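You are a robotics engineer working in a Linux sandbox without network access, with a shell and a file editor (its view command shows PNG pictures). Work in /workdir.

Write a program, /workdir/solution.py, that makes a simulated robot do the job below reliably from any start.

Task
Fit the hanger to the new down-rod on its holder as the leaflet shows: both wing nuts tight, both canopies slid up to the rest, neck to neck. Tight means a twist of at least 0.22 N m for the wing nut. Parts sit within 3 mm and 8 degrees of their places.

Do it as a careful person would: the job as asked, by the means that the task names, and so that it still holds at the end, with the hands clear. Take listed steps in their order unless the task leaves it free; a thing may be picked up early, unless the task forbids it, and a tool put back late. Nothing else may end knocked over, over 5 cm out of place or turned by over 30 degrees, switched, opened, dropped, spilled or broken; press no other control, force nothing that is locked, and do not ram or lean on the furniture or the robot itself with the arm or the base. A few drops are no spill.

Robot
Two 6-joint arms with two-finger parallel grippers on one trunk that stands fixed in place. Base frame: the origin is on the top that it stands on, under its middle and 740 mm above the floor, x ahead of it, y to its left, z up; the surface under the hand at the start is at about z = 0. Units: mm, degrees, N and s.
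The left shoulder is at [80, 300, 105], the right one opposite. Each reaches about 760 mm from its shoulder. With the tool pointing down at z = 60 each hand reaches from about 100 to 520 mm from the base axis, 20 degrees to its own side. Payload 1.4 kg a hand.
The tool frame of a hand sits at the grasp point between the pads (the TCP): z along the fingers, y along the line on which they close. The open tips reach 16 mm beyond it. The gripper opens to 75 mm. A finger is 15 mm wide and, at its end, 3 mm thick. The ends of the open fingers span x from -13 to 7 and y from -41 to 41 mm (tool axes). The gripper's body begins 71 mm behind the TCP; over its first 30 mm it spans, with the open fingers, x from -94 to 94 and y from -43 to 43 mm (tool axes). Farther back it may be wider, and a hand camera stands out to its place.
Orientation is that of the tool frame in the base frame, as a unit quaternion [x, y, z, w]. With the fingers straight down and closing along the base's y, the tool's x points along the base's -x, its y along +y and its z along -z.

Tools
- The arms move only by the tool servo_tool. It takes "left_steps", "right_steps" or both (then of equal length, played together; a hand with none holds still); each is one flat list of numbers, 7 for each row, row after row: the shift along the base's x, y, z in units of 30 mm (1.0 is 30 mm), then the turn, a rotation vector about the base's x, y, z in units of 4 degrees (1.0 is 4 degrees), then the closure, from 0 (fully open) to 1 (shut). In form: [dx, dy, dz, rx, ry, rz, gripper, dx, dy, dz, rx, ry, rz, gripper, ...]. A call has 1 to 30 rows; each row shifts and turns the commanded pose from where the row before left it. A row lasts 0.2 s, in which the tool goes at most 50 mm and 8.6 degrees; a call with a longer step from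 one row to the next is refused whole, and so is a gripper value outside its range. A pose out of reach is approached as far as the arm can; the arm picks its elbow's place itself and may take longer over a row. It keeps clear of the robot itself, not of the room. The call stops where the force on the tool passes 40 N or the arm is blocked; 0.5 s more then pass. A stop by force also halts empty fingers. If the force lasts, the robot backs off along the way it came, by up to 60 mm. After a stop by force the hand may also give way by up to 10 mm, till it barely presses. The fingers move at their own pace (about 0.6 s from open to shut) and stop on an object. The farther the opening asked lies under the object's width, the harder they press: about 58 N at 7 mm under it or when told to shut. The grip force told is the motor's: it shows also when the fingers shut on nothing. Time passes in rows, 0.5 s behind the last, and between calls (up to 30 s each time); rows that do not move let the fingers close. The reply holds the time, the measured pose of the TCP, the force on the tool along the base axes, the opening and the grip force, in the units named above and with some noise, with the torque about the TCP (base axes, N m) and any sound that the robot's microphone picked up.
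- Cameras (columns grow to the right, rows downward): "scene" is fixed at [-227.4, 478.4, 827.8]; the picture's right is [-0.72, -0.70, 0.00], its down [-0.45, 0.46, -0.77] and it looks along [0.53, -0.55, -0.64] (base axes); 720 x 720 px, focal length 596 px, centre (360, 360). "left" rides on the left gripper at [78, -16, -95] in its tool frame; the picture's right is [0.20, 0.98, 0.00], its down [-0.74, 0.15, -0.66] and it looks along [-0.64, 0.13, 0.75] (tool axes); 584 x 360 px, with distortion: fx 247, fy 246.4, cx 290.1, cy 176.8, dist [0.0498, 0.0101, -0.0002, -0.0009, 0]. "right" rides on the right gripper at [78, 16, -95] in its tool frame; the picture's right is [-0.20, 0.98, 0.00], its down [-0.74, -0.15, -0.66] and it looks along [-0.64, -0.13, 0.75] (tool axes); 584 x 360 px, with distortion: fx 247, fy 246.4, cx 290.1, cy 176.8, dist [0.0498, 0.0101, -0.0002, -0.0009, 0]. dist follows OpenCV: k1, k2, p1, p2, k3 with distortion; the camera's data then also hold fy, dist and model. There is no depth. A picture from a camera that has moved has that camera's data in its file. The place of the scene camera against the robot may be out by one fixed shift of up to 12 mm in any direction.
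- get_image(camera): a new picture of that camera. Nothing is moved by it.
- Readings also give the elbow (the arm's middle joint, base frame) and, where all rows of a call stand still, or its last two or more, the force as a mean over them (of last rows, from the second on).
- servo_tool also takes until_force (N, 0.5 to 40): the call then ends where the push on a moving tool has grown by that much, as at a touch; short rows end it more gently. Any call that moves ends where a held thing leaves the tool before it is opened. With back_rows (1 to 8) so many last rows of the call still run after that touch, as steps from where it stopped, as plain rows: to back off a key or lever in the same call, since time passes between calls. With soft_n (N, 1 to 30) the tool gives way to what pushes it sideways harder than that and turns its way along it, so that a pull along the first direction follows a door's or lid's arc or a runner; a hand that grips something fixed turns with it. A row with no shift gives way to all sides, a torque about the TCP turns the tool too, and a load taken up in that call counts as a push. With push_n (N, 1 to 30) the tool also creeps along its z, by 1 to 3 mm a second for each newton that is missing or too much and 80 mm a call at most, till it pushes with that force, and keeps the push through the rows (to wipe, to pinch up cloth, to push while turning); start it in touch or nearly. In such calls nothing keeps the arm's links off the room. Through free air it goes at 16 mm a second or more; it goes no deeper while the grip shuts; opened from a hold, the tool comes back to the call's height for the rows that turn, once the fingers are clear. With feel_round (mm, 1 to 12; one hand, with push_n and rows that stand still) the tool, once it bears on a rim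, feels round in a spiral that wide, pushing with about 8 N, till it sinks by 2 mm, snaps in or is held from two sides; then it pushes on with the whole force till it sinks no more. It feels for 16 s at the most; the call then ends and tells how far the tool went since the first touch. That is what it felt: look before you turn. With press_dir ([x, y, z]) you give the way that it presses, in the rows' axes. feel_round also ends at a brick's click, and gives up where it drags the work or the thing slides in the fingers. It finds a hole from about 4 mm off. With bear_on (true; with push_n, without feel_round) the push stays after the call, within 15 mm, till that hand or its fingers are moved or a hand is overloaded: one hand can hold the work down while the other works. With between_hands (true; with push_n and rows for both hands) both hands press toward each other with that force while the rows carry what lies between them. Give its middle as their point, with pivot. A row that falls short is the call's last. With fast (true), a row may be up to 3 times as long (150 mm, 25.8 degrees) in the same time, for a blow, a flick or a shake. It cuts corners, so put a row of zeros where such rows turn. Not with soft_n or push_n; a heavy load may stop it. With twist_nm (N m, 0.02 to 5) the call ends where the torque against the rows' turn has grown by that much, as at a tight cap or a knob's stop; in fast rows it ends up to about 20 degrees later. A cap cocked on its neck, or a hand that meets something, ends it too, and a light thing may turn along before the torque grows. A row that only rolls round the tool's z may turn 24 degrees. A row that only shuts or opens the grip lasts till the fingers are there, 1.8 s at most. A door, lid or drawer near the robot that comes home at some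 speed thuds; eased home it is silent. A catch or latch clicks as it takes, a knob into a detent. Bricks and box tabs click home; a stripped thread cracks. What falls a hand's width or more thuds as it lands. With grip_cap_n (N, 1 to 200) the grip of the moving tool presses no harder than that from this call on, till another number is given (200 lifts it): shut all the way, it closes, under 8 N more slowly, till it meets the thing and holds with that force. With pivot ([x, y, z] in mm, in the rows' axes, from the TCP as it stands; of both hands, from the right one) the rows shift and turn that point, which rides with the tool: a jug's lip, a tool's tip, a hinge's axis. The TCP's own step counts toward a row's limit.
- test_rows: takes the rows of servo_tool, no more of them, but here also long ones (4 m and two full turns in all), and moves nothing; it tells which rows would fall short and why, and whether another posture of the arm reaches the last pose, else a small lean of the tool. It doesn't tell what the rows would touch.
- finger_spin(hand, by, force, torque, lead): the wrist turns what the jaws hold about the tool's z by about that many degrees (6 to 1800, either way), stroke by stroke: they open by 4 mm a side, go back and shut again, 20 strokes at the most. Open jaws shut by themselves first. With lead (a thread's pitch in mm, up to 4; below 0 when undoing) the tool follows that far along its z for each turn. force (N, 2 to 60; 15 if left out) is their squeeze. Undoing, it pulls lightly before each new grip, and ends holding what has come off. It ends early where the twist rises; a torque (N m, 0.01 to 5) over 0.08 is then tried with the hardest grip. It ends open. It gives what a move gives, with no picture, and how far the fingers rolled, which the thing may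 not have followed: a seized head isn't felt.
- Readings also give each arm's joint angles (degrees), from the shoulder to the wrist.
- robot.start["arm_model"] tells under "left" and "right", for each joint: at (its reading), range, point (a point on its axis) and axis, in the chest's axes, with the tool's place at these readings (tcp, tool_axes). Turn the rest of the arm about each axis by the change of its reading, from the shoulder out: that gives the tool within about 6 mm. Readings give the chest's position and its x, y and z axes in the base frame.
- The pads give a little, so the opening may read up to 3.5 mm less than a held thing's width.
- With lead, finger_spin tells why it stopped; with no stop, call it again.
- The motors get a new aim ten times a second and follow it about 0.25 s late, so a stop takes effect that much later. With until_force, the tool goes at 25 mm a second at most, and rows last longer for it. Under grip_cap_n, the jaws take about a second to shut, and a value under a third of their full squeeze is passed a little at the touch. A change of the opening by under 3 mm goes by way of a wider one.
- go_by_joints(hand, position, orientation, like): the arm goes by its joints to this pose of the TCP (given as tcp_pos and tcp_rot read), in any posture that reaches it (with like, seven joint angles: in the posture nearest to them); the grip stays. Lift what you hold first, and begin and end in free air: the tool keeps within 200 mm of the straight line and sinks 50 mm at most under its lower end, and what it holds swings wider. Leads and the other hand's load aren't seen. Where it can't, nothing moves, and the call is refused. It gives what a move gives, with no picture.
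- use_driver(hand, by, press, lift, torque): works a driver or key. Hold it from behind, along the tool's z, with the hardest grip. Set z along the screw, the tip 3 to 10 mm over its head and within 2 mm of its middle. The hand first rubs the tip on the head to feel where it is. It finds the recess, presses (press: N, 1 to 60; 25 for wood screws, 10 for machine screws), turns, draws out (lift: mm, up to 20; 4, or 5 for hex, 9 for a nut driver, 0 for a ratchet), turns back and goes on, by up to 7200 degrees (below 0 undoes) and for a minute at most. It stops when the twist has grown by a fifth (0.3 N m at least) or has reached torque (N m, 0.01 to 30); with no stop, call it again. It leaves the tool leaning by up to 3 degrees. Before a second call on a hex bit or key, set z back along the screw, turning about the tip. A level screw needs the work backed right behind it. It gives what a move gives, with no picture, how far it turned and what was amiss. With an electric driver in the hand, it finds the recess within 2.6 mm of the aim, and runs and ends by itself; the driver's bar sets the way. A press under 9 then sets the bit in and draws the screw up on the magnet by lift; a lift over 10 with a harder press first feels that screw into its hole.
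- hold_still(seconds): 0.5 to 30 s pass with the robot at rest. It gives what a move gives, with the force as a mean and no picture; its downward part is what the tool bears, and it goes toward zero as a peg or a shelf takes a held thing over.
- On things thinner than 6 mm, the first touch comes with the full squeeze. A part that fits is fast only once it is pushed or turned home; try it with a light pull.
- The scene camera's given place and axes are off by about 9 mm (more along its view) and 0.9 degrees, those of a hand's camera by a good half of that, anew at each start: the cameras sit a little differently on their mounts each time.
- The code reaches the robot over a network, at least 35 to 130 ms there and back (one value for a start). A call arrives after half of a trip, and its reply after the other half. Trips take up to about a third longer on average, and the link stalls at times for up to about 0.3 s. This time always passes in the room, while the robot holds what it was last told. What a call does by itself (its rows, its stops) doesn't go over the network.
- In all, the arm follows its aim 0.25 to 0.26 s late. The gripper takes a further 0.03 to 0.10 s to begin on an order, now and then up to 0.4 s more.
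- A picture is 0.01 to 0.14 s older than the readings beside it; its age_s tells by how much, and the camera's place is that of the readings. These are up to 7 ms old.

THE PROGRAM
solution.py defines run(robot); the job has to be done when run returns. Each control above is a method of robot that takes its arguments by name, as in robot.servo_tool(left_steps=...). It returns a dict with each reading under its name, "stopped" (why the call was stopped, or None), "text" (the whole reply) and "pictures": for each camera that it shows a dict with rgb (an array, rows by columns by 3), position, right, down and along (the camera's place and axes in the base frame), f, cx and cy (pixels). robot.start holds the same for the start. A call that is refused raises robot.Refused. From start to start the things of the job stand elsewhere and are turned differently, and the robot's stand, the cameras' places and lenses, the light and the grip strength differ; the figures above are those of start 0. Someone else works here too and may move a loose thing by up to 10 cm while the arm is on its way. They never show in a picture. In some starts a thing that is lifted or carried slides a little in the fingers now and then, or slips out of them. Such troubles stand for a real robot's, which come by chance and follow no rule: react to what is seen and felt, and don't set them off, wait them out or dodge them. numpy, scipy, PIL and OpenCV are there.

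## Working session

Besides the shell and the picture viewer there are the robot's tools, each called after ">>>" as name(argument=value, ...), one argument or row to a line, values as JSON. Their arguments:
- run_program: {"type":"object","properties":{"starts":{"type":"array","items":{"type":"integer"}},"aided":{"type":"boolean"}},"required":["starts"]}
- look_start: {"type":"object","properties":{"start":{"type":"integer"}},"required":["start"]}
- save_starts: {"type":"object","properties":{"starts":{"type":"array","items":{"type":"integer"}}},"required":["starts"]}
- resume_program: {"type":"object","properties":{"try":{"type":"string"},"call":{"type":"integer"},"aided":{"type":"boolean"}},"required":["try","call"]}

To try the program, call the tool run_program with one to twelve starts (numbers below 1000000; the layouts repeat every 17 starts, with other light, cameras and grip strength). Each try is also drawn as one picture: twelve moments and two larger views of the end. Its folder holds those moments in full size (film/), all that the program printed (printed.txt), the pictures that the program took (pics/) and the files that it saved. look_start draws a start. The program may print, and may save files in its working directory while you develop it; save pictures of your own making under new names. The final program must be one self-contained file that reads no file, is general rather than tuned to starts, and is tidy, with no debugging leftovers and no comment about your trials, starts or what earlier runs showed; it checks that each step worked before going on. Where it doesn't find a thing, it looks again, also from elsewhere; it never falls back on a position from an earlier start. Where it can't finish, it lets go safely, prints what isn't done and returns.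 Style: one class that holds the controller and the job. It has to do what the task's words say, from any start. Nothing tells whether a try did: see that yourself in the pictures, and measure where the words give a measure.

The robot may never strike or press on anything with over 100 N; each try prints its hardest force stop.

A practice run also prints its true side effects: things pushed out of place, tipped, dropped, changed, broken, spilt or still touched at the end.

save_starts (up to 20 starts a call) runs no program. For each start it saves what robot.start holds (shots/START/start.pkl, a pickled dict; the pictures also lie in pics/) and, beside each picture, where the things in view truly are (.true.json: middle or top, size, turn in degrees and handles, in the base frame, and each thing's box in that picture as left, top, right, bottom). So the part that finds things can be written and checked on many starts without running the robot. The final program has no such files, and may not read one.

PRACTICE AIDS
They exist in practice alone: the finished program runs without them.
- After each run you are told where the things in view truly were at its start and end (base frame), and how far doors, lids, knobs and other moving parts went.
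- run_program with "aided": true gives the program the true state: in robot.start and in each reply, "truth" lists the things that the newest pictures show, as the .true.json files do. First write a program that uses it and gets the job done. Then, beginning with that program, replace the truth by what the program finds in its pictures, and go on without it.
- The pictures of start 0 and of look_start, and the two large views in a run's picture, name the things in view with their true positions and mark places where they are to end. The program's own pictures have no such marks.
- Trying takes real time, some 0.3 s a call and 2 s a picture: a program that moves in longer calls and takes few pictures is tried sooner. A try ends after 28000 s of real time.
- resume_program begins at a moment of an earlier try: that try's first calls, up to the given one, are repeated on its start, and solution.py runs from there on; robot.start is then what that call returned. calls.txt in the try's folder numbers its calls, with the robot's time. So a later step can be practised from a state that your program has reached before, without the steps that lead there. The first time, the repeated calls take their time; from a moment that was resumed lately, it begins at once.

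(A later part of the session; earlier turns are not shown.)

```bash
cd /workdir; sed -n 520,900p src/e_job.py
```

```text
    def choose(self, things, targets, straight=True):
        """Which of the things to take and how: straight to a target if that is easy, else to a better place."""
        options = list(self.options(things))
        plans = [self.best_plan(thing, grasps, targets, solids) for thing, grasps, solids in options if straight]
        direct = cheapest(plans)
        if direct and (direct.cost < 7 or direct.thing.moves):
            return direct
        options.sort(key=lambda option: min(np.min(own.costs, initial=99) for own in option[1].values()))
        for thing, grasps, solids in options:
            if any(len(own.holds) for own in grasps.values()):
                staging = self.staging_plan(thing, grasps, targets, solids, direct.cost - 1 if direct else np.inf)
                if staging:
                    return staging
        return direct or cheapest(self.rescue_plan(
            thing, {hand: self.awkward_holds_for(arm, thing, solids[hand]) for hand, arm in self.arms.items()}, solids)
            for thing, _, solids in options)

    # ---- looking over the bench ----

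    def find_stand(self):
        """Where the robot stands at the bench, roughly, from the scene camera."""
        picture = self.robot.get_image(camera="scene")["pictures"]["scene"]
        found = find_bench(Record(rgb=picture["rgb"], lens=lens_of(picture), camera=camera_of(picture), hidden=None,
                                  fields={}))
        stand = inverse(found.frame)
        self.errors[:3] = *stand[:2, 3], heading(stand[:3, 0])
        return found.share

    def sights(self, arm, view, cameras, spots):
        """How well cameras with this view's lens and fingers would see each spot, from 0 to 1."""
        local = (spots - cameras[:, None, :3, 3]) @ cameras[:, :3, :3]
        pixels, ranges = to_pixels(view.lens, local), np.linalg.norm(local, axis=2)
        seen = (local[..., 2] > 20) & in_frame(view.lens, pixels, 15)
        seen &= sample(cv2.dilate(view.hidden, np.ones((21, 21))), pixels, cv2.INTER_NEAREST) == 0
        solids = np.r_[BENCH_SOLIDS, moved(ROBOT_SOLIDS, self.stand())]
        some = seen.any(0)
        seen[:, some] &= ~screened(solids[solids[:, 2] > 19], cameras[:, :3, 3], spots[some])
        steep = (cameras[:, 2:3, 3] - spots[:, 2]) / ranges
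        return seen * np.clip((420 - ranges) / 100, 0, 1) * np.clip((steep - 0.4) / 0.2, 0, 1)

    def best_lookout(self, arm, view, spots, needs, unlike=()):
        """The tool pose that shows most of what is still needed of the spots, and how much that is."""
        batches = list(self.lookouts(arm, spots[needs > 0], 200, 310, unlike, steep=40))
        if not batches:
            return None, 0
        tools = np.concatenate(batches)[:250]
        gains = np.minimum(self.sights(arm, view, tools @ arm.mount, spots[needs > 0]), needs[needs > 0]).sum(1)
        merits = gains / (4 + self.effort(arm, joints_for(self.root(arm), tools)))
        for direction in unlike:
            merits *= np.clip(np.linalg.norm((tools @ arm.mount)[:, :3, 2] - direction, axis=1) / 0.6, 0.05, 1)
        return tools[merits.argmax()], gains[merits.argmax()]

    def look_from(self, arm, tool):
        """Go to a tool pose and look; the view also tells what is known to stand in it, apart from the wood."""
        self.travel(arm, tool)
        view = self.look(arm)
        links = [arm_solids(link_frames(self.root(own), self.posture(own))) for own in (arm, self.other(arm))]
        solids = np.concatenate([ROOM_SOLIDS, moved(ROBOT_SOLIDS, self.stand()), links[0][:2], links[1]])
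        view.screens = joined(solid_mesh(solids), *[placed(thing.kind.mesh, thing.frame) for thing in self.fitted if thing])
        view.screens.materials[:] = OTHER
        return view

    def try_look(self, arm, tool):
        """The view from a tool pose in a list, which is empty where the arm does not get there."""
        try:
            return [self.look_from(arm, tool)]
        except Trouble as trouble:
            self.say("no look", trouble)  #dev
            self.setbacks += 1
            if self.setbacks > 30:
                raise
            return []

    def anchor(self, arm):
        """Learn the arm's errors from views of the wooden fixtures from several sides."""
        edges = BENCH_MESH.edges[BENCH_MESH.edges[..., 2].min(1) > 1]
        lengths = np.linalg.norm(edges[:, 1] - edges[:, 0], axis=1)
        edges = edges[self.chance.choice(len(edges), 300, p=lengths / lengths.sum())]
        marks = edges[:, 0] + self.chance.uniform(size=(300, 1)) * (edges[:, 1] - edges[:, 0]) + Z
        self.set_jaws(arm, 0)
        view, views, tried = self.picture(arm), [], []
        for _ in range(10):
            tool, _ = self.best_lookout(arm, view, marks, np.ones(len(marks)), tried)
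            for view in [] if tool is None else self.try_look(arm, tool):
                tried.append(view.camera[:3, 2])
                views += [view] * view.anchored
            if len(views) == 3:
                return views
        raise Trouble("the holder is not seen")

    def survey(self, spots, views=(), times=2.0):
        """Take pictures till each spot has been seen so many times, as far as the arms can."""
        views, needs = list(views), np.full(len(spots), times)
        for view in views:
            needs -= self.sights(view.arm, view, view.camera[None], spots)[0]
        reaches = {hand: np.linalg.norm(spots - self.root(arm)[:3, 3], axis=1) for hand, arm in self.arms.items()}
        for arm in self.arms.values():
            own = (reaches[arm.name] < 700) & (reaches[arm.name] <= reaches[self.other(arm).name])
            view = None
            while (own * needs).max() > 0.3 and len(views) < 40:
                if view is None:
                    self.park(self.other(arm))
                    self.set_jaws(arm, 0)
                    view = self.picture(arm)
                tool, gain = self.best_lookout(arm, view, spots, own * needs)
                if gain < min(7, len(spots) / 20):
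                    break
                for view in self.try_look(arm, tool):
                    views.append(view)
                    needs -= self.sights(arm, view, view.camera[None], spots)[0]
        return views

    def close_views(self, point, count=2):
        """Pictures of a point from nearby and from different sides, by the nearer arm if it can."""
        views = []
        for arm in sorted(self.arms.values(), key=lambda arm: np.linalg.norm(self.root(arm)[:3, 3] - point)):
            while len(views) < count:
                self.park(self.other(arm))
                tools = next(self.lookouts(arm, point, 140, 260, [unit(point - view.camera[:3, 3]) for view in views]), None)
                if tools is None:
                    break
                arm.closure = 1.0
                views += self.try_look(arm, tools[0])
        return views

    def lacking(self, kind):
        return sum(step.kind is kind for step in STEPS) - sum(thing.kind is kind for thing in self.things)

    def add_part(self, stock, kind, found, views):
        """Enter a part that was found, unless a known one lies there or it has been sought there in vain before."""
        place = found.frame[:3, 3]
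        taken = any(distances(moved(thing.kind.solids, thing.frame), place[None]).min() < 3 * (thing.kind is kind) - 1
                    or thing.kind is kind and np.linalg.norm(thing.frame[:3, 3] - place) < 8 for thing in self.things)
        if taken or sum(missed is kind and np.linalg.norm(at - place) < 8 for missed, at in self.misses) > 1:
            return
        if kind is BOLT:
            found.frame = find_flats(views_on(views, kind, found.frame, self.scenery()), found.frame, self.scenery(), 1)
        spread = spread_of(2, 2, 2, 4, 4, 4) if found.leaning else spread_of(2, 2, 0.6, 0.6, 0.6, 4)
        spread[3:] *= min(1, 30 / kind.radius)
        if kind is ROD:
            spread = widened(spread, seen_from(found.frame, spread_of(0, 0, 0, 4, 0, 0)))
        self.things.append(thing_of(kind, found.frame, spread))
        cross_out(stock, self.things[-1])
        self.say("found", kind.name, found.frame[:3, 3], found.share, found.leaning)  #dev

    def take_stock(self, views, spots):
        """Add the lacking parts that the views show among the spots; doubtful ones are looked at more closely."""
        stock = colour_map(views, spots)
        for thing in self.things:
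            cross_out(stock, thing)
        for kind in filter(self.lacking, KINDS):
            doubtful = []
            for proposal in islice(proposals(stock, kind), self.lacking(kind) + 4):
                found = identify(views, kind, proposal, self.scenery())
                if found and found.share > 0.56 and not found.leaning and kind is not ROD:
                    self.add_part(stock, kind, found, views)
                elif found and found.share > 0.25:
                    doubtful.append((found.share * proposal.score, proposal, found))
                if self.lacking(kind) <= sum(found.share > 0.5 for *_, found in doubtful):
                    break
            for _, proposal, found in sorted(doubtful, key=lambda entry: -entry[0]):
                place = found.frame[:3, 3]
                if self.lacking(kind) and all(np.linalg.norm(place - thing.frame[:3, 3]) > 10 for thing in self.things):
                    self.say("doubtful", kind.name, place, found.share, proposal.score, found.leaning)  #dev
                    if kind is ROD:
                        close = [view for end in (-X, X) for view in self.close_views(apply(found.frame, ROD_HOLE * end))]
                        found = close and find_holes(close, found.frame, self.scenery())
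                    else:
                        close = self.close_views(place)
                        found = identify(close, kind, proposal, self.scenery())
                        if found and found.share < 0.68 * kind.contrast:
                            other = any_way_up(close, kind, place, self.scenery())
                            self.say("any way up", found.share, other.share, found.support, other.support)  #dev
                            found = other if other.share > max(found.share + 0.1, 0.55) else found
                    if found and found.share > 0.4:
                        self.add_part(stock, kind, found, close)

    def find_parts(self, views=()):
        """Search till all parts are known, first around the place where one was lost."""
        solids = np.r_[BENCH_SOLIDS[BENCH_SOLIDS[:, 2] > 25], moved(ROBOT_SOLIDS, self.stand()), UNDER_SHELF]
        spots = SPOTS[distances(solids, SPOTS).min(0) > 8]
        apart = 0 * spots[:, 0] if self.last_seen is None else np.linalg.norm((spots - self.last_seen)[:, :2], axis=1)
        for radius in (2000, 2000) if self.last_seen is None else (125, 260, 2000):
            self.searching = any(map(self.lacking, KINDS))
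            if self.searching:
                self.take_stock(self.survey(spots[apart < radius], views), spots[apart < radius])
                views = ()
        if any(map(self.lacking, KINDS)):
            self.misses = []
        self.searching, self.last_seen = False, None

    # ---- seeing parts closely ----

    def watch(self, thing):
        """Carry this thing's pose along with the arms' errors from now on."""
        self.watched = thing
        self.doubt[WATCHED, :] = self.doubt[:, WATCHED] = 0
        if thing:
            self.doubt[WATCHED, WATCHED] = thing.spread @ thing.spread.T

    def refine(self, arm, thing, view, leeways=(0.0, 2.5), least=0.33):
        """Improve a resting thing's pose from the arm's newest view; False where it is not seen there."""
        if thing is not self.watched:
            self.watch(thing)
        slopes = -self.camera_slopes(arm, thing.frame[:3, 3])
        slopes[:, WATCHED] = np.eye(6)
        around, before, best = self.scenery([thing]), thing.frame, None
        for leeway in leeways:
            doubt = self.doubt.copy()
            doubt[WATCHED, WATCHED] += spread_of(leeway, leeway, 0.3 * leeway, leeway, leeway, 3 * leeway) ** 2
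            spread = root_of(slopes @ doubt @ slopes.T + VIEW_NOISE ** 2)
            found = locate([view], thing.kind, thing.frame, spread, around)
            self.last = found  #dev
            if found.support > 6 and found.share > (best[0].share + 0.15 if best else least * thing.kind.contrast):
                best = found, slopes, spread, doubt
            if found.share > 0.62 * thing.kind.contrast:
                break
        if best:
            self.absorb(*best)
            thing.frame = unspun(thing.kind, thing.frame, before)
            view.camera = self.tool(arm) @ arm.mount
        return best is not None

    def refine_grip(self, arm, view):
        """Measure how the load lies in the fingers, which it may have slid between; False where it is not seen."""
        load, kind = arm.load, arm.load.thing.kind
        fingers = finger_mesh(arm.width)
        around = joined(fingers, box(-900, 900, -900, 900, 300, 301, OTHER))
        close = Record(rgb=view.rgb, lens=view.lens, camera=arm.mount, hidden=None, fields={})
        band = np.zeros(view.rgb.shape[:2], np.uint8)
        band[int(project(close, [[-5, -40, -60], [-5, 40, -60]])[:, 1].min()) - 12:] = 1
        for pixel in outline(close, fingers, np.eye(4), placed(kind.mesh, load.grip), spacing=1).pixels:
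            cv2.circle(band, tuple(pixel.round().astype(int).tolist()), 1, 1, -1)
        close.hidden = band
        found = locate([close], kind, load.taken, about_pinch(load.taken, load.doubt), around)
        moved_on = not np.array_equal(load.doubt, GRIP_DOUBT)
        self.fits = [found]  #dev
        for scale in (1, 2.5):
            if found.share < 0.85 * load.share / scale ** 0.5:
                doubt = widened(load.doubt, scale * SLIDE, WOBBLE * (kind is CANOPY))
                slid = locate([close], kind, load.taken, about_pinch(load.taken, doubt), around)
                self.fits.append(slid)  #dev
                if (slid.support > 1.1 * found.support + 4 and slid.share > max(found.share + 0.1, 0.6 * load.share)
                        and is_pinched(kind, slid.frame, load.width)):
                    found, moved_on = slid, True
        if found.share < 0.25 * kind.contrast:
            return False
        load.grip, load.spread = unspun(kind, found.frame, load.grip), found.spread
        if moved_on and found.share > 0.6 * load.share:
            load.taken, load.doubt = load.grip, GRIP_DOUBT
        load.share = max(found.share, 0.9 * load.share)
        self.carry_along(arm, self.tool(arm))
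        return True

    # ---- picking up and putting in place ----

    def grasp(self, plan):
        """Close in on the plan's part by sight and take hold of it; False where it lies too differently for the plan."""
        arm, thing, kind = plan.arm, plan.thing, plan.thing.kind
        opening = plan.width + kind.slack
        self.park(self.other(arm))
        arm.closure = 1 - opening / OPEN
        self.travel(arm, backed(thing.frame @ plan.hold, 40, plan.lead))
        for distance in (min(kind.radius / 3 + 7, 18), 0):
            view = self.look(arm)
            if not self.refine(arm, thing, view):
                self.misses.append((kind, thing.frame[:3, 3]))
                raise Missing(thing)
            if kind is BOLT:
                thing.frame = find_flats([view], thing.frame, self.scenery([thing]))
            tool = thing.frame @ plan.hold
            if not self.can_reach(arm, tool, opening, thing, 3 + thing.replans):
                thing.replans += 1
                return False
            if distance:
                self.hover(arm, backed(tool, distance, plan.lead))
        self.glide(arm, backed(tool, 3, plan.lead))
        self.glide(arm, shifted(tool, -1.3 * Z * (kind is STRAP or kind is WASHER)), speed=2.5, still=1)
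        self.shut(arm, min(kind.force, 20) if plan.awkward else kind.force)
        if not self.may_hold(arm, plan.width if not plan.awkward else 0) or arm.width > opening - 2:
            raise Missing(thing)
        grip = inverse(self.tool(arm)) @ thing.frame
        grip[1, 3] = inverse(plan.hold)[1, 3]
        self.watch(None)
        wobble = 2 if plan.awkward else kind is CANOPY
        arm.load = Record(thing=thing, grip=grip, taken=grip, spread=GRIP_DOUBT, share=0.9 * kind.contrast,
                          doubt=np.hypot(GRIP_DOUBT, wobble * WOBBLE), width=arm.width)
        arm.trimming = 0.35
        return True

    @staticmethod
    def may_hold(arm, width):
        """Whether the opening allows for a thing of this width; the pads give, so a thin one does not show."""
        return width < 4 or max(width - 7, 0.8) < arm.width < width + 3

    def check_load(self, arm):
        """Look at the load and measure how it lies in the fingers."""
        view = self.look(arm)
        if not (self.may_hold(arm, arm.load.width) and self.refine_grip(arm, view)):
            raise Trouble(f"the {arm.load.thing.kind.name} has slipped")
        return view

    def let_go(self, arm, frame, spread, opening):
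        """Open the fingers on a load that rests at this frame, draw back and look whether it does."""
        thing = arm.load.thing
        self.set_jaws(arm, opening)
        thing.frame, thing.spread, arm.load = frame, spread, None
        self.hover(arm, backed(self.tool(arm), 40), speed=8)
        view = self.look(arm)
        if not self.refine(arm, thing, view):
            raise Missing(thing)
        return view

    def put_down(self, plan):
        arm, thing, goal = plan.arm, plan.thing, plan.goal
        self.travel(arm, shifted(goal, 18 * Z) @ inverse(arm.load.grip))
        self.refine_grip(arm, self.look(arm))
        tool = shifted(goal, -0.7 * Z) @ inverse(arm.load.grip)
        if plan.awkward:
            tool = goal @ plan.hold
            goal = tool @ arm.load.grip
        balls = gripper_balls(arm.name, plan.width + thing.kind.slack)
        tool = shifted(tool, Z * max(0, -1 - (apply(tool, balls[:, :3])[:, 2] - balls[:, 3]).min()))
        self.glide(arm, tool, speed=3, still=2)
        thing.moves += 1
        self.let_go(arm, nearest_rest(thing.kind, goal), spread_of(2, 2, 0.3, 2, 2, 5), arm.width + thing.kind.slack)

    def measure_carriers(self, arm, view, way):
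        """Find how the bolts stand in their pockets or, for what goes along it, how the rod lies."""
        for thing, play in [(self.rod, ROD_PLAY)] if way is Y else [(bolt, BOLT_PLAY) for bolt in self.bolts if bolt]:
            thing.spread = widened(thing.spread * 0.5, play)
            self.watch(thing)
            self.refine(arm, thing, view, leeways=(0.0,), least=0.4)
        self.watch(None)

    def peck(self, plan, attempt, view):
        """Aim the next try a little differently."""
        way, (along, across, twist) = plan.target.way, PECKS[attempt % len(PECKS)]
        sight = unit(np.cross(way, np.cross(plan.target.marks.mean(0) - view.camera[:3, 3], way)))
        plan.aside = along * sight + across * np.cross(way, sight)
        if plan.thing.kind is BOLT:
            before = plan.goal
            plan.goal = turned(before, turn(Z, twist - plan.twist))
            if self.can_seat(plan):
                plan.twist = twist
            else:
                plan.goal = before

    def can_seat(self, plan):
        return self.can_reach(plan.arm, self.tool_for(plan, plan.target.entry), plan.arm.width + 3, plan.thing, 6)

    def lined_up(self, goal, target, depth):
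        """The goal, moved sideways to where the bolts or the rod are at that depth past their ends."""
        if target.way is Y:
            along = self.rod.frame[:3, 0] * np.sign(self.rod.frame[1, 0])
            post = self.rod.frame[:3, 3] + (max(depth, 0) - 150.2) * along
            return shifted(turned(goal, turn_onto(Y, along), target.marks[0]), (post - target.marks[0]) * [1, 0, 1])
        if not target.bolts:
            return goal
        posts = np.array([apply(self.bolts[k].frame, (21 - max(depth, 0)) * Z) for k in target.bolts])
        offsets = (posts - target.marks) * [1, 1, 0]
        yaw = np.degrees((offsets[-1, 0] - offsets[0, 0]) / PITCH)
        return shifted(turned(goal, turn(Z, yaw)), offsets.mean(0))

    def progress(self, plan, depth):
        """How far the load's bores have at least gone onto their places, and how far they are off them sideways."""
        target = plan.target
        offsets = (apply(self.lined_up(plan.goal, target, depth) @ inverse(plan.goal), target.marks)
                   - apply(plan.thing.frame @ inverse(plan.goal), target.marks))
        along = offsets @ target.way
        return target.entry - along.max(), np.linalg.norm(offsets - along[:, None] * target.way, axis=1).max()

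    def tool_for(self, plan, depth):
        """The tool pose that holds the load at this depth on its place."""
        place, target = self.lined_up(plan.goal, plan.target, depth), plan.target
        return shifted(place, (depth - target.entry) * target.way + plan.aside) @ inverse(plan.arm.load.grip)

    def engage(self, plan, pushes, enough, centred, first=0):
        """Start the load onto its place by light tries, till a picture shows it deep enough and centred."""
        arm, thing, target = plan.arm, plan.thing, plan.target
        self.travel(arm, self.tool_for(plan, -target.approach))
```

```bash
cd /workdir; sed -n 900,1251p src/e_job.py
```

```text
        self.travel(arm, self.tool_for(plan, -target.approach))
        for attempt in range(first, first + len(PECKS)):
            view = self.check_load(arm)
            self.measure_carriers(arm, view, target.way)
            if not self.can_seat(plan):
                raise Trouble(f"the {thing.kind.name} lies badly in the fingers")
            self.peck(plan, attempt, view)
            self.hover(arm, self.tool_for(plan, -4.5))
            self.check_load(arm)
            for push in pushes:
                self.glide(arm, self.tool_for(plan, push), speed=2.0, still=2)
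                depth, off = self.progress(plan, push)
                self.say("push", push, "depth", depth, "off", off)  #dev
                if depth < push - 1.9:
                    break
            else:
                self.check_load(arm)
                depth, off = self.progress(plan, push)
                self.say("try", attempt, "depth", depth, "off", off)  #dev
                if depth > enough and off < centred:
                    return attempt
            self.hover(arm, shifted(self.tool(arm), -(13 + max(depth, 0)) * target.way), speed=4)
            if attempt % 5 == 4 and not self.fitted[2] and any(self.bolts):
                self.check_bolts(arm)
        raise Trouble(f"the {thing.kind.name} does not go onto its place")

    def check_bolts(self, arm):
        """Look from higher up whether the bolts, which nothing holds yet, still stand in their pockets."""
        tool = self.tool(arm)
        self.hover(arm, shifted(tool, 20 * Z))
        view = self.check_load(arm)
        for bolt in filter(None, self.bolts):
            found = locate([view], BOLT, bolt.frame, widened(BOLT_PLAY, 2 * VIEW_NOISE), self.scenery([bolt]))
            if found.total > 15 and found.share < 0.25:
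                raise Missing(bolt)
        self.hover(arm, tool)

    def slide_home(self, plan, depth):
        """Carry the load on from this depth in stages, easing back and trying anew where it sticks, and let go of it."""
        arm, thing, target, way, jams = plan.arm, plan.thing, plan.target, plan.target.way, 0
        end = target.entry + 1 + 0.7 * thing.pushes
        while depth < end:
            depth = min(depth + (8 if way is Y else 5), end)
            self.glide(arm, self.tool_for(plan, depth), speed=2.5, still=1)
            reached, off = self.progress(plan, depth)
            self.say("down", depth, reached, off)  #dev
            if reached < min(depth, target.entry) - 2.8 or off > 3.5 + 2 * (way is Y):
                if reached > target.entry - 5 and way is not Y:
                    break
                jams += 1
                if jams > len(PECKS):
                    raise Trouble(f"the {thing.kind.name} jams")
                depth, plan.aside = min(reached, depth) - 2.5, np.zeros(3)
                self.glide(arm, self.tool_for(plan, depth), still=3)
                self.peck(plan, jams - 1, self.check_load(arm))
                plan.aside *= 0.7
        self.refine_grip(arm, self.look(arm))
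        self.say("home", target.entry, *self.progress(plan, depth))  #dev
        home = self.lined_up(plan.goal, target, target.entry)
        if way is Y:
            thing.hanging, home = True, shifted(home, -Z)
        return self.let_go(arm, home, spread_of(0.6, 0.6, 0.4, 1, 1, 1.5) if way is not Y else spread_of(1, 1.5, 0.6, 4, 1, 2),
                           arm.width + thing.kind.slack)

    def push_canopy(self, thing, target):
        """Take a canopy that hangs on the rod anew and slide it home."""
        left = (target.frames[0] - thing.frame)[1, 3]
        start, plans = shifted(target.frames[0], -left * Y), []
        for arm in self.arms.values():
            solids = self.obstacles(arm, [thing], planning=True)
            way = target_of(target.frames, way=Y, approach=left / 2, care=0, any_way_round=False)
            plans.append(self.plan(arm, thing, self.holds_for(arm, thing, start, solids), way, solids))
        plan = cheapest(plans)
        if plan is None:
            raise Trouble("the canopy cannot be reached on the rod")
        plan.target, thing.frame = target, unspun(CANOPY, thing.frame, start)
        self.say("PLAN push", plan.arm.name, plan.cost, plan.width, left)  #dev
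        if self.grasp(plan):
            thing.pushes += 1
            self.slide_home(plan, target.entry - left)

    # ---- the wing nuts ----

    def stroke(self, arm, axis, start, angle, **options):
        """Turn the hand clockwise about the upright axis, from the tool pose start, following the thread."""
        angles = np.linspace(0, angle, int(abs(angle) / 7.8) + 2)[1:]
        tools = [shifted(turned(start, turn(Z, -part), axis), -LEAD * part / 360 * Z) for part in angles]
        return self.follow(arm, joints_for(self.root(arm), np.array(tools)), **options)

    def start_nut(self, plan):
        """Set the nut on its bolt's end and give it a first turn under a light push; undo that if it sits askew."""
        arm, nut, sweep, attempt = plan.arm, plan.thing, plan.target.sweep, -1
        for _ in range(4):
            attempt = self.engage(plan, (3,), 1.3, 1.8, attempt + 1)
            plan.axis = apply(self.bolts[plan.target.bolts[0]].frame, 21 * Z)
            start, plan.hold = self.tool_for(plan, 3), inverse(arm.load.grip)
            self.stroke(arm, plan.axis, start, sweep, still=2, twist_nm=0.3)
            self.check_load(arm)
            offset = apply(nut.frame, -8.7 * Z) - plan.axis
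            self.say("started", offset)  #dev
            if offset[2] < -0.8 and np.linalg.norm(offset[:2]) < 2.4:
                plan.last_yaw, plan.frictions = heading(plan.goal[:3, 0]) - sweep, [0.1]
                arm.load, nut.plan = None, plan
                nut.frame = pose((*plan.axis[:2], min(nut.frame[2, 3], BOLT_TOP + 7.5)), turn(Z, heading(nut.frame[:3, 0])))
                return
            self.stroke(arm, plan.axis, self.tool(arm), -wrap(heading(plan.goal[:3, 0]) - heading(nut.frame[:3, 0])) - 2)
            self.hover(arm, shifted(self.tool(arm), 15 * Z), speed=4)
        raise Trouble("the wing nut does not take its thread")

    def nut_grip(self, plan, angle):
        """The tool pose at the nut's present height, that far before the end of the hand's stroke."""
        return pose((*plan.axis[:2], plan.thing.frame[2, 3]), turn(Z, plan.last_yaw + angle)) @ plan.hold

    def stroke_left(self, plan):
        """How many degrees the hand may still turn the nut before it must take a new grip."""
        return wrap(heading((self.tool(plan.arm) @ inverse(plan.hold))[:3, 0]) - plan.last_yaw - 60) + 60

    def bear_down(self, plan):
        """Use up the stroke in small steps, or stop once two in a row find the nut tight; the twist of the last two."""
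        arm, lead, twists = plan.arm, 3.5, [0.0, 0.0]
        while self.stroke_left(plan) > 4 and min(twists[-2:]) < TIGHT and len(twists) < 45:
            before = self.stroke_left(plan)
            self.stroke(arm, plan.axis, self.nut_grip(plan, before), lead, still=2)
            twists.append(self.reply[arm.name + "_torque"][2] - np.median(plan.frictions))
            gained = before - self.stroke_left(plan)
            self.say("twist", self.stroke_left(plan), twists[-1], arm.width, lead)  #dev
            lead = np.clip(lead + np.clip(0.5 * (3.5 - gained), -2, 1.2) * (twists[-1] < TIGHT), 2, 12)
        return min(twists[-2:])

    def tighten(self, plan, snug=False):
        """Turn the nut by quarter turns, held in turn by its hub and its wings' ends, till the twist is reached."""
        arm, nut, least, unseen = plan.arm, plan.thing, min(plan.target.sweep - 90, 45), 0

        def room():
            return least + (heading(nut.frame[:3, 0]) - plan.last_yaw - least) % 90

        for count in range(70):
            self.set_jaws(arm, 50)
            now = self.stroke_left(plan)
            if self.stroke(arm, plan.axis, self.nut_grip(plan, now), now - room() - 2, still=2):
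                self.trim(arm)
            nut.spread = spread_of(0.4, 0.4, 0.4, 1, 1, 8)
            self.watch(nut)
            unseen = 0 if self.refine(arm, nut, self.look(arm), leeways=(0.0, 1.0), least=0.4) else unseen + 1
            angle, height = room(), nut.frame[2, 3]
            self.say("nut", count, unseen, nut.frame[:3, 3], angle)  #dev
            if abs(angle - self.stroke_left(plan)) > 4:
                self.glide(arm, self.nut_grip(plan, angle))
            self.shut(arm, NUT.force)
            if arm.width < 10 and unseen:
                raise Missing(nut)
            start = shifted(self.nut_grip(plan, angle), -Z * (height > NUT_HEIGHT + 6.5) * min(1 + count / 5, 3))
            if not snug and self.stroke(arm, plan.axis, start, angle, twist_nm=0.22):
                plan.frictions.append(self.reply[arm.name + "_torque"][2])
            twist = self.bear_down(plan)
            angle -= self.stroke_left(plan)
            nut.frame = shifted(turned(nut.frame, turn(Z, -angle)), -LEAD * angle / 360 * Z)
            snug = twist > 0.13
            if twist > TIGHT:
                self.set_jaws(arm, 50)
                self.watch(None)
                self.hover(arm, shifted(self.tool(arm), 35 * Z), speed=8)
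                if height > NUT_HEIGHT + 2.5:
                    raise Trouble("the wing nut binds on its thread")
                return
        raise Trouble("the wing nut does not come tight")

    def retighten(self, nut):
        plan, arm = nut.plan, nut.plan.arm
        self.park(self.other(arm))
        arm.closure = 1 - 50 / OPEN
        self.travel(arm, shifted(self.nut_grip(plan, 60), 35 * Z))
        self.look(arm)
        self.glide(arm, self.nut_grip(plan, 60))
        self.tighten(plan, snug=nut.frame[2, 3] < NUT_HEIGHT + 1)

    def pick_up(self, plan):
        """Grasp the plan's part and lift it, right off the bolts if it is stuck on them; False where a new plan is needed."""
        arm, thing = plan.arm, plan.thing
        self.say("PLAN", thing.kind.name, arm.name, plan.cost, plan.target.entry, plan.awkward, plan.width, plan.lead, plan.goal[:3, 3], plan.target.sweep)  #dev
        if not self.grasp(plan):
            return False
        if plan.awkward:
            self.hover(arm, backed(self.tool(arm), 40, plan.lead), speed=4)
            self.refine_grip(arm, self.look(arm))
        else:
            self.lift_clear(arm, 25)
            self.check_load(arm)
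        return True

    def lift_clear(self, arm, least):
        """Raise the load by this much, and above the bolts' ends if it is around or beside them."""
        corners = apply(self.tool(arm) @ arm.load.grip, arm.load.thing.kind.corners)
        near = np.linalg.norm(corners[:, None, :2] - [[0, 0], [0, -PITCH]], axis=2).min() < 15
        self.hover(arm, shifted(self.tool(arm), max(least, near * (BOLT_TOP + 15 - corners[:, 2].min())) * Z))

    def move_aside(self, things, targets):
        plan = self.choose(things, targets, straight=False)
        if plan is None:
            raise Trouble(f"the {things[0].kind.name} cannot be moved out of the way")
        if self.pick_up(plan):
            self.put_down(plan)

    def advance(self, number):
        """Do the next thing that this step of the leaflet needs; the part, once it is fitted."""
        kind, targets = STEPS[number].kind, STEPS[number].targets
        loose = [thing for thing in self.things if not self.is_fitted(thing)]
        own = [thing for thing in loose if thing.kind is kind]
        for thing in own:
            if thing.plan:
                self.retighten(thing)
                return thing
            if thing.hanging:
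                if (targets[0].frames[0] - thing.frame)[1, 3] < 1.9 + 0.2 * thing.pushes:
                    return thing
                return self.push_canopy(thing, targets[0])
        in_the_way = [thing for thing in loose if thing.kind is CANOPY and (kind is ROD or kind is CANOPY and len(own) > 1)
                      and distances(ROD_ROOM, thing.frame[None, :3, 3]).min() < 42]
        if in_the_way:
            return self.move_aside(in_the_way, STEPS[-2].targets)
        plan = self.choose(own, targets)
        if plan is None:
            raise Trouble(f"no {kind.name} can be taken to its place")
        if not self.pick_up(plan):
            return None
        if not plan.target.entry:
            return self.put_down(plan)
        if kind is NUT:
            self.start_nut(plan)
            self.tighten(plan)
            return plan.thing
        try:
            self.engage(plan, (2.5, 5.5), 3.3, 3.2)
            view = self.slide_home(plan, 5.5)
        except Trouble:
            if plan.arm.load and kind is CANOPY:
                self.glide(plan.arm, self.tool_for(plan, -plan.target.approach), speed=4)
            raise
        if kind is not CANOPY and plan.thing.frame[2, 3] < plan.goal[2, 3] + 2.5:
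            self.fitted[number] = plan.thing
            self.measure_carriers(plan.arm, view, -Z)
            return plan.thing

    # ---- the job ----

    def lose(self, thing):
        """Forget where a part is."""
        self.watch(None)
        self.things = [other for other in self.things if other is not thing]
        self.fitted = [None if other is thing else other for other in self.fitted]
        self.last_seen, self.searching = thing.frame[:3, 3], True

    def lay_aside(self, arm):
        """Put the load down wherever there is room for it, lying flat if the hand can."""
        thing = arm.load.thing
        self.lift_clear(arm, 5)
        grasp = Record(holds=inverse(arm.load.grip)[None], widths=np.array([arm.width]), leads=Z[None], costs=np.zeros(1))
        solids = self.obstacles(arm)
        frames = [pose(spot, turn(Z, yaw)) @ thing.kind.rests[thing.kind is CANOPY]
                  for spot in self.free_spots(thing)[:3] for yaw in range(0, 360, 30)]
        plans = (self.plan(arm, thing, grasp, on_mat(all_shifted(frames, lift * Z)), solids) for lift in (0, 3, 7))
        grasps = {arm.name: grasp, self.other(arm).name: Record(holds=[])}
        plan = next(filter(None, plans), None) or self.rescue_plan(thing, grasps, {arm.name: solids})
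        if plan is None:
            raise Trouble(f"there is no room to put the {thing.kind.name} down")
        self.put_down(plan)

    def free_hand(self, arm):
        """Bring the hand into free air and empty it."""
        if arm.load:
            self.set_jaws(arm, 0)
            view = self.look(arm)
            thin = arm.load.width < 4
            if self.refine_grip(arm, view) and (thin or arm.width > 0.8) or not thin and arm.width > 1.5:
                arm.load.width = arm.width
                return self.lay_aside(arm)
            self.lose(arm.load.thing)
            arm.load = None
        if clearance(self.root(arm), self.posture(arm), self.balls(arm), self.obstacles(arm))[0] < 12:
            if arm.width > 1:
                self.set_jaws(arm, max(arm.width + 4 * (arm.closure == 1), OPEN * (1 - arm.closure)))
            self.hover(arm, backed(self.tool(arm), 30))

    def look_over_holder(self, number):
        """After a part was lost near the holder: see whether it fell into its place, and whether the bolts still stand."""
        step = STEPS[number]
        goal = step.targets[0].frames[0]
        views = self.close_views(goal[:3, 3])
        for bolt in filter(None, self.bolts) if not self.fitted[2] else ():
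            found = locate(views, BOLT, bolt.frame, widened(BOLT_PLAY, 2 * VIEW_NOISE), self.scenery([bolt]), 1)
            if found.total > 15 and found.share < 0.25:
                self.lose(bolt)
        if self.lacking(step.kind) and views and all(self.fitted[:number]):
            frames, spread = [goal], spread_of(0.8, 0.8, 0.6, 0.5, 0.5, 1)
            if step.kind is BOLT:
                frames = [find_flats(views, goal, self.scenery(), 1)]
            if step.kind is CANOPY:
                frames = [shifted(goal, -left * Y - Z) for left in np.arange(0, goal[1, 3] - ROD_END + 20, 16)]
                spread = spread_of(1, 6, 1, 4, 1, 3)
            found = max((locate(views, step.kind, frame, spread, self.scenery(), 1) for frame in frames),
                        key=lambda found: found.share)
            self.say("landed?", found.share, found.total, found.frame[:3, 3])  #dev
            if found.share > 0.5 * step.kind.contrast ** 0.5 and step.kind is not NUT:
                self.things.append(thing_of(step.kind, found.frame, widened(found.spread, 3 * VIEW_NOISE)))
                self.things[-1].hanging = step.kind is CANOPY
                self.fitted[number] = None if step.kind is CANOPY else self.things[-1]

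    def work(self):
        """Take the leaflet's steps in their order, setting right whatever goes wrong on the way."""
        tries = np.zeros(len(STEPS), int)
        while not all(self.fitted):
            number = [thing is None for thing in self.fitted].index(True)
            tries[number] += 1
            if tries[number] > 14:
                raise Trouble(f"{STEPS[number].name} could not be fitted")
            try:
                self.checkpoint(STEPS[number].name)  #dev
                for arm in self.arms.values():
                    if arm.load or self.upset:
                        self.free_hand(arm)
                self.upset = False
                if self.last_seen is not None and distances(WORKROOM, self.last_seen[None])[0, 0] < 10 < self.last_seen[2] - 25:
                    self.look_over_holder(number)
                    if self.fitted[number] or not all(self.fitted[:number]):
                        self.find_parts()
                        continue
                self.find_parts()
                thing = self.advance(number)
                if thing and thing.kind is NUT and number == 10:
                    self.retighten(self.fitted[9])
                self.fitted[number] = thing
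            except Trouble as trouble:
                self.say("TROUBLE", type(trouble).__name__, trouble.args[0].kind.name if isinstance(trouble, Missing) else trouble)  #dev
                self.troubles += 1  #dev
                if self.troubles > self.patience: raise  #dev
                self.upset = True
                if isinstance(trouble, Missing):
                    self.lose(trouble.args[0])

    def get_ready(self):
        """Learn where the robot, its cameras and the parts are."""
        share = self.find_stand()
        self.calibrate()
        if share < 0.55:
            for arm in self.arms.values():
                self.park(arm)
            self.find_stand()
        views = []
        for arm in list(self.arms.values())[::-1]:
            self.park(self.other(arm))
            views += self.anchor(arm)
        self.find_parts(views)
```

```bash
cd /workdir; cat src/d_planning.py; cat an/plantest.py; cat an/t7.py
```

```text
# --------------------------------------------------------------------------
# Clearance and paths
# --------------------------------------------------------------------------

UPPER_ARM = block(-40, 40, -50, 50, -40, 300)


def carried(frames, balls):
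    """The middles of balls that ride with frames: (frames, balls, 3)."""
    return balls[:, :3] @ frames[:, :3, :3].transpose(0, 2, 1) + frames[:, None, :3, 3]


def gaps_to(solids, points, radii, beyond=60.0):
    """For each set of balls its least distance to the solids, up to beyond."""
    gaps = np.full(len(points), beyond)
    middles = points.mean(1)
    spans = (np.linalg.norm(points - middles[:, None], axis=2) + radii).max(1)
    near = distances(solids, middles) < spans + beyond
    for solid, sets in zip(solids[:, None], near):
        if sets.any():
            found = distances(solid, points[sets].reshape(-1, 3)).reshape(-1, len(radii))
            gaps[sets] = np.minimum(gaps[sets], (found - radii).min(1))
    return gaps


def clearance(root, joints, balls, solids, spare=0.0):
    """The least gap of the arm and the tool's balls to the solids and the table; all but the fingertips keep spare."""
    frames = link_frames(root, np.atleast_2d(joints))
    low = balls[:, 2] > -30
    arm = np.concatenate([carried(frames[:, link], link_balls) for link, link_balls in LINK_BALLS], 1)
    groups = [(carried(frames[:, 6], balls[part]), balls[part, 3]) for part in (low, ~low)]
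    groups.append((arm, np.concatenate([link_balls[:, 3] for _, link_balls in LINK_BALLS])))
    gaps = [np.minimum(gaps_to(solids, points, radii), (points[..., 2] - radii).min(1))
            for points, radii in groups]
    upper_arm = np.linalg.inv(frames[:, 1]) @ frames[:, 6]
    own = gaps_to(UPPER_ARM, carried(upper_arm, balls[~low]), balls[~low, 3])
    return np.minimum(gaps[0], np.min([*gaps[1:], own], 0) - spare)


def arm_solids(frames):
    return np.concatenate([moved(UPPER_ARM, frames[1]), block(-100, 35, -50, 50, -40, 285, frames[2]),
                           block(-80, 45, -60, 60, -40, 110, frames[3]), block(-100, 105, -65, 65, -200, TIP, frames[6])])


def through(postures, step=2.5):
    """Postures in small steps along straight lines in joint space."""
    path = [np.array(postures[:1])]
    for start, end in zip(postures, postures[1:]):
        count = int(np.abs((end - start) * [1, 1, 1, 0.6, 0.6, 0.35]).max() / step) + 1
        path.append(np.linspace(start, end, count + 1)[1:])
    return np.concatenate(path)


def way_out(root, joints, balls, solids):
    """The posture a short straight way off along which the gap to everything grows most."""
    shifts = unit(lattice((-1, 0, 1), (-1, 0, 1), (0.1, 0.5, 2)))[:, None] * np.array([[8], [20], [40], [60]])
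    postures = joints_for(root, all_shifted(np.tile(tool_at(root, joints), (*shifts.shape[:2], 1, 1)), shifts))
    gaps = clearance(root, postures.reshape(-1, 6), balls, solids).reshape(shifts.shape[:2])
    return postures[(gaps @ [4, 3, 2, 1] + 20 * np.minimum(joint_margin(postures).min(1), 3)).argmax(), -1]


def free_path(root, start, goal, balls, solids, wanted, offsets):
    """A path in joint space that keeps the wanted gap, or near its ends the gap that these have; else None.

    The joints' limits lie off their nominal places by the offsets.
    """
    ends = np.minimum(clearance(root, [start, goal], balls, solids) - 1, wanted)
    chance, exits = np.random.default_rng(0), []
    for attempt in range(200):
        if attempt == 7:
            exits = [way_out(root, joints, balls, solids) for joints in (start, goal)]
        first, last = exits or (start, goal)
        if attempt < 14:
            lift = np.array([0, -4.0 * (attempt % 7), 0, 0, 0, 0])
            vias = [first + lift, last + lift]
        else:
            spread = np.array([8, 14, 14, 16, 10, 15]) * (0.5 + attempt / 130)
            vias = [first + share * (last - first) + chance.normal([0, -20, 8, 0, 0, 0], spread)
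                    for share in np.sort(chance.uniform(-0.2, 1.2, 2)).clip(0, 1)]
            if attempt % 2:
                first, last = [start, goal] + chance.normal([0, -4, 1, 0, 0, 0], [1.5, 2, 2, 2, 0, 0], (2, 6))
        vias = np.clip([first, *vias, last], JOINT_LOW + offsets + 2, JOINT_HIGH + offsets - 2)
        path = through([start, *vias, goal] if attempt else [start, goal])
        places = tool_at(root, path)[:, :3, 3]
        need = np.minimum(ends[:, None] + 0.2 * np.linalg.norm(places - places[[0, -1], None], axis=2), wanted).min(0)
        need -= np.abs(need) * 0.6 * min(1, attempt // 20 / 5)
        if all((clearance(root, path[k::4], balls, solids) >= need[k::4]).all() for k in (2, 0, 1, 3) if k < len(path)):
            return path
    return None


def between(start, end, count):
    """Poses along the straight line from start, which is left out, to end."""
    step = difference(end, start)
    return np.array([nudged(start, step * (k + 1) / count) for k in range(count)])


# --------------------------------------------------------------------------
# Grasps
# --------------------------------------------------------------------------


def grasps_of(kind, frame):
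    """Tool poses that pinch the part where it lies, and the width of each."""
    if kind.holds:
        tools, widths = frame @ np.array([hold for hold, _ in kind.holds]), np.array([width for _, width in kind.holds])
        return tools[tools[:, 2, 2] < -0.2], widths[tools[:, 2, 2] < -0.2]
    pinches = kind.pinches[np.abs(kind.pinches[:, 3:6] @ frame[2, :3]) < 0.72]
    points, closing = apply(frame, pinches[:, :3]), pinches[:, 3:6] @ frame[:3, :3].T
    down = unit(closing * closing[:, 2:] - Z)
    tools = np.tile(np.eye(4), (len(TILTS), len(pinches), 1, 1))
    for tool, tilt in zip(tools, TILTS):
        tool[:, :3, :3] = np.stack([np.cross(closing, down), closing, down], -1) @ turn(Y, -tilt)
        pads = {depth: pad_point(tilt, depth) for depth in set(pinches[:, 7])}
        tool[:, :3, 3] = points - np.einsum("nij,nj->ni", tool[:, :3, :3], [pads[depth] for depth in pinches[:, 7]])
    return tools.reshape(-1, 4, 4), np.tile(pinches[:, 6], len(TILTS))


def awkward_grasps(kind, frame, chance, count=40000):
    """Tool poses in any attitude whose pads cover two opposite points of the part, at the cost of being askew.

    Each comes with a lead: the direction in the tool's frame along which the hand moves in.
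    """
    pinches = kind.all_pinches[chance.integers(len(kind.all_pinches), size=count)]
    across = pinches[:, 3:6] @ frame[:3, :3].T
    closing = unit(across + chance.normal(0, 0.25, (count, 3)) * chance.uniform(size=(count, 1)) ** 0.5)
    aside = unit(np.cross(closing, chance.normal(-Z, 0.6, (count, 3))))
    tools = np.tile(np.eye(4), (count, 1, 1))
    tools[:, :3, :3] = np.stack([aside, closing, np.cross(aside, closing)], -1)
    pads = chance.uniform([-8, 0, 6], [3.5, 0, 14.5], (count, 3))
    tools[:, :3, 3] = apply(frame, pinches[:, :3]) - np.einsum("nij,nj->ni", tools[:, :3, :3], pads)
    half = np.einsum("ni,nij->nj", across, tools[:, :3, :3]) * pinches[:, 6:7] / 2
    x, _, z = np.array([pads - half, pads + half]).transpose(2, 0, 1)
    cover = np.min([TIP - z, FINGER[-1, 1] - x, 0.7 * (x - np.interp(z, FINGER[:, 0], FINGER[:, 2]))], (0, 1))
    skew = np.degrees(np.arccos((across * closing).sum(1).clip(-1, 1)))
    swing = np.radians(chance.choice([0, 0, -20, 20, -40, 40], count))
    leads = np.c_[np.sin(swing), np.zeros(count), np.cos(swing)]
    keep = (cover > 1.5) & (skew < 27) & ((tools[:, 2, :3] * leads).sum(1) < -0.3)
    costs = (skew / 14) ** 2 + np.maximum(4 - cover, 0) / 1.5 + swing ** 2 + pinches[:, :3] ** 2 @ [1e-3, 1e-3, 0]
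    return Record(tools=tools[keep], widths=pinches[keep, 6], leads=leads[keep], costs=costs[keep])


def all_shifted(frames, shifts):
    frames = np.array(frames)
    frames[..., :3, 3] += shifts
    return frames


def backed(tools, distance, leads=Z):
    """Tool poses drawn back along the fingers, or along another direction of their own."""
    return all_shifted(tools, -distance * np.einsum("...ij,...j->...i", tools[..., :3, :3], leads))


def visits(tools, away=None, leads=Z):
    """The stages through which a hand comes to these poses and leaves them, each with the gap wanted there."""
    lifted = all_shifted(tools, 2.5 * Z)
    last = backed(tools, 25, leads) if away is None else all_shifted(tools, away)
    return [(lifted, 2.5), (backed(lifted, 10, leads), 8), (backed(tools, 40, leads), 15), (last, 10)]


def cheapest(plans):
    return min(filter(None, plans), key=lambda plan: plan.cost, default=None)


def fits_between(kind, frame, tool, width, lead, solids):
    """Whether the open fingers pass the part on their way in, and the part passes the solids on its way out."""
    surface = apply(frame, surface_points(kind.mesh, int(50 * kind.radius)))
    balls, steps = gripper_balls("left", width + kind.slack), [backed(tool, distance, lead) for distance in (0, 6, 14, 25)]
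    gaps = cKDTree(surface).query(carried(np.array(steps), balls), distance_upper_bound=25)[0] - balls[:, 3]
    dragged = np.concatenate([surface[::8] + step[:3, 3] - tool[:3, 3] for step in steps])
    return gaps.min() > 2 and distances(solids, dragged).min() > min(distances(solids, surface[::8]).min(), 2) - 1


def is_pinched(kind, grip, width):
    """Whether both pads still cover a part at this pose in the tool's frame."""
    x, y, z = apply(grip, kind.surface).T
    covered = (z < TIP + 1) & (z > -15) & (x < FINGER[-1, 1] + 1) & (x > np.interp(z, FINGER[:, 0], FINGER[:, 2]) - 1)
    return all((covered & (np.abs(y - side * width / 2) < 3)).any() for side in (-1, 1))
from common import *
import os; os.chdir('/workdir/tmp')
import probe,fake
from probe import *
def found_things(k):
    from sv import truth_run,RUNS
    T=truth_run(RUNS[k]); out=[]
    for t in unsave(f'/workdir/tmp/found{k}.pk'):
        q=min((q for q in T if q.kind is t.kind),key=lambda q:np.linalg.norm(q.at-t.frame[:3,3]))
        f=t.frame.copy()
        if np.linalg.norm(q.at-f[:3,3])>3: f[:3,3]=q.at
        out.append(thing_of(t.kind,f,spread_of(2,2,.7,.5,.5,2)))
    return out
def fitter(k):
    s=HangerFitter(fake.Fake(k)); s.errors[:2]=-origin(k)[:2]; s.things=found_things(k); s.searching=False
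    s.say=lambda *a:None
    for a in s.arms.values(): a.joints=a.parked
    return s
if __name__=='__main__':
  for k in map(int,sys.argv[1:]):
    s=fitter(k); out=[]; t0=time.time()
    for n,st in enumerate(STEPS):
        kind,targets=st.kind,st.targets
        c=[t for t in s.things if t.kind is kind and not s.is_fitted(t)]
        if not c: out.append(kind.name+' ?'); continue
        for m in range(4):
            t1=time.time(); p=s.choose(c,targets); dt=f'({time.time()-t1:.0f}s)'*(time.time()-t1>8)
            if p is None: out.append(kind.name.upper()+' NONE'+dt); s.fitted[n]=c[0]; c[0].frame=targets[0].frames[0]; break
            stg=not p.target.entry
            tag=f'{kind.name[-4:]} {p.arm.name[0]}{p.cost:.1f}'+('>' if stg else '')+('' if stg or p.target is targets[0] else '*')+dt
            if p.awkward:
                T=p.thing.frame@p.hold; tag+=f'[AWK w{p.width} tilt{angle_between(T[:3,2],-Z):.0f} lean{np.degrees(np.arcsin(T[2,1])):.0f} lead{p.lead[0]:.1f} left{angle_between(p.goal[:3,2],Z):.0f}]'
            if stg or p.cost>4 or dt: out.append(tag)
            if stg: p.thing.moves+=1; p.thing.frame=nearest_rest(kind,p.goal)
            else: s.fitted[n]=p.thing; p.thing.frame=p.goal if kind is not CANOPY else targets[0].frames[0]; break
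    print(k,'|'.join(out),round(time.time()-t0,1),flush=True)
from plantest import *
# which solid blocks
import lib
for k,near in ((0,(119,316)),(12,(166,189)),(15,(173,108)),(1,(105,93)),(3,(139,110)),(5,(51,318)),(6,(26,-106)),(7,(43,304)),(9,(35,299)),(9,(115,109)),(10,(149,124)),(11,(18,44)),(15,(62,299)),(9,(119,-501)),(10,(-19,-537))):
    s=fitter(k); t=min(s.things,key=lambda t:np.linalg.norm(t.frame[:2,3]-near))
    tools,w=grasps_of(t.kind,t.frame); best=(-99,)
    for a in s.arms.values():
        j,c=s.reach_costs(a,tools); sol=s.obstacles(a,[t],True)
        for i in np.flatnonzero(np.isfinite(c)):
            balls=gripper_balls(a.name,w[i]+t.kind.slack); gs=[]
            for st,_ in visits(tools[i:i+1],25*Z):
                jj,cc=s.reach_costs(a,st); gs.append(clearance(s.root(a),jj,balls,sol,4)[0] if np.isfinite(cc[0]) else -50)
            if min(gs)>best[0]:
                st=visits(tools[i:i+1],25*Z)[int(np.argmin(gs))][0]; P=apply(st[0],balls[:,:3]); d=distances(sol,P)-balls[:,3]; m=np.unravel_index(d.argmin(),d.shape)
                best=(min(gs),a.name,np.array(gs),'tilt',round(np.degrees(np.arccos(-tools[i,2,2]))),'solid',m[0],sol[m[0],:3],sol[m[0],12:15],'ball',balls[m[1]],round(d.min(),1),'table',(P[:,2]-balls[:,3]).min().round(1))
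    print(k,t.kind.name,t.frame[:3,3],(t.frame[:2,3]+origin(k)[:2]),*best)
```

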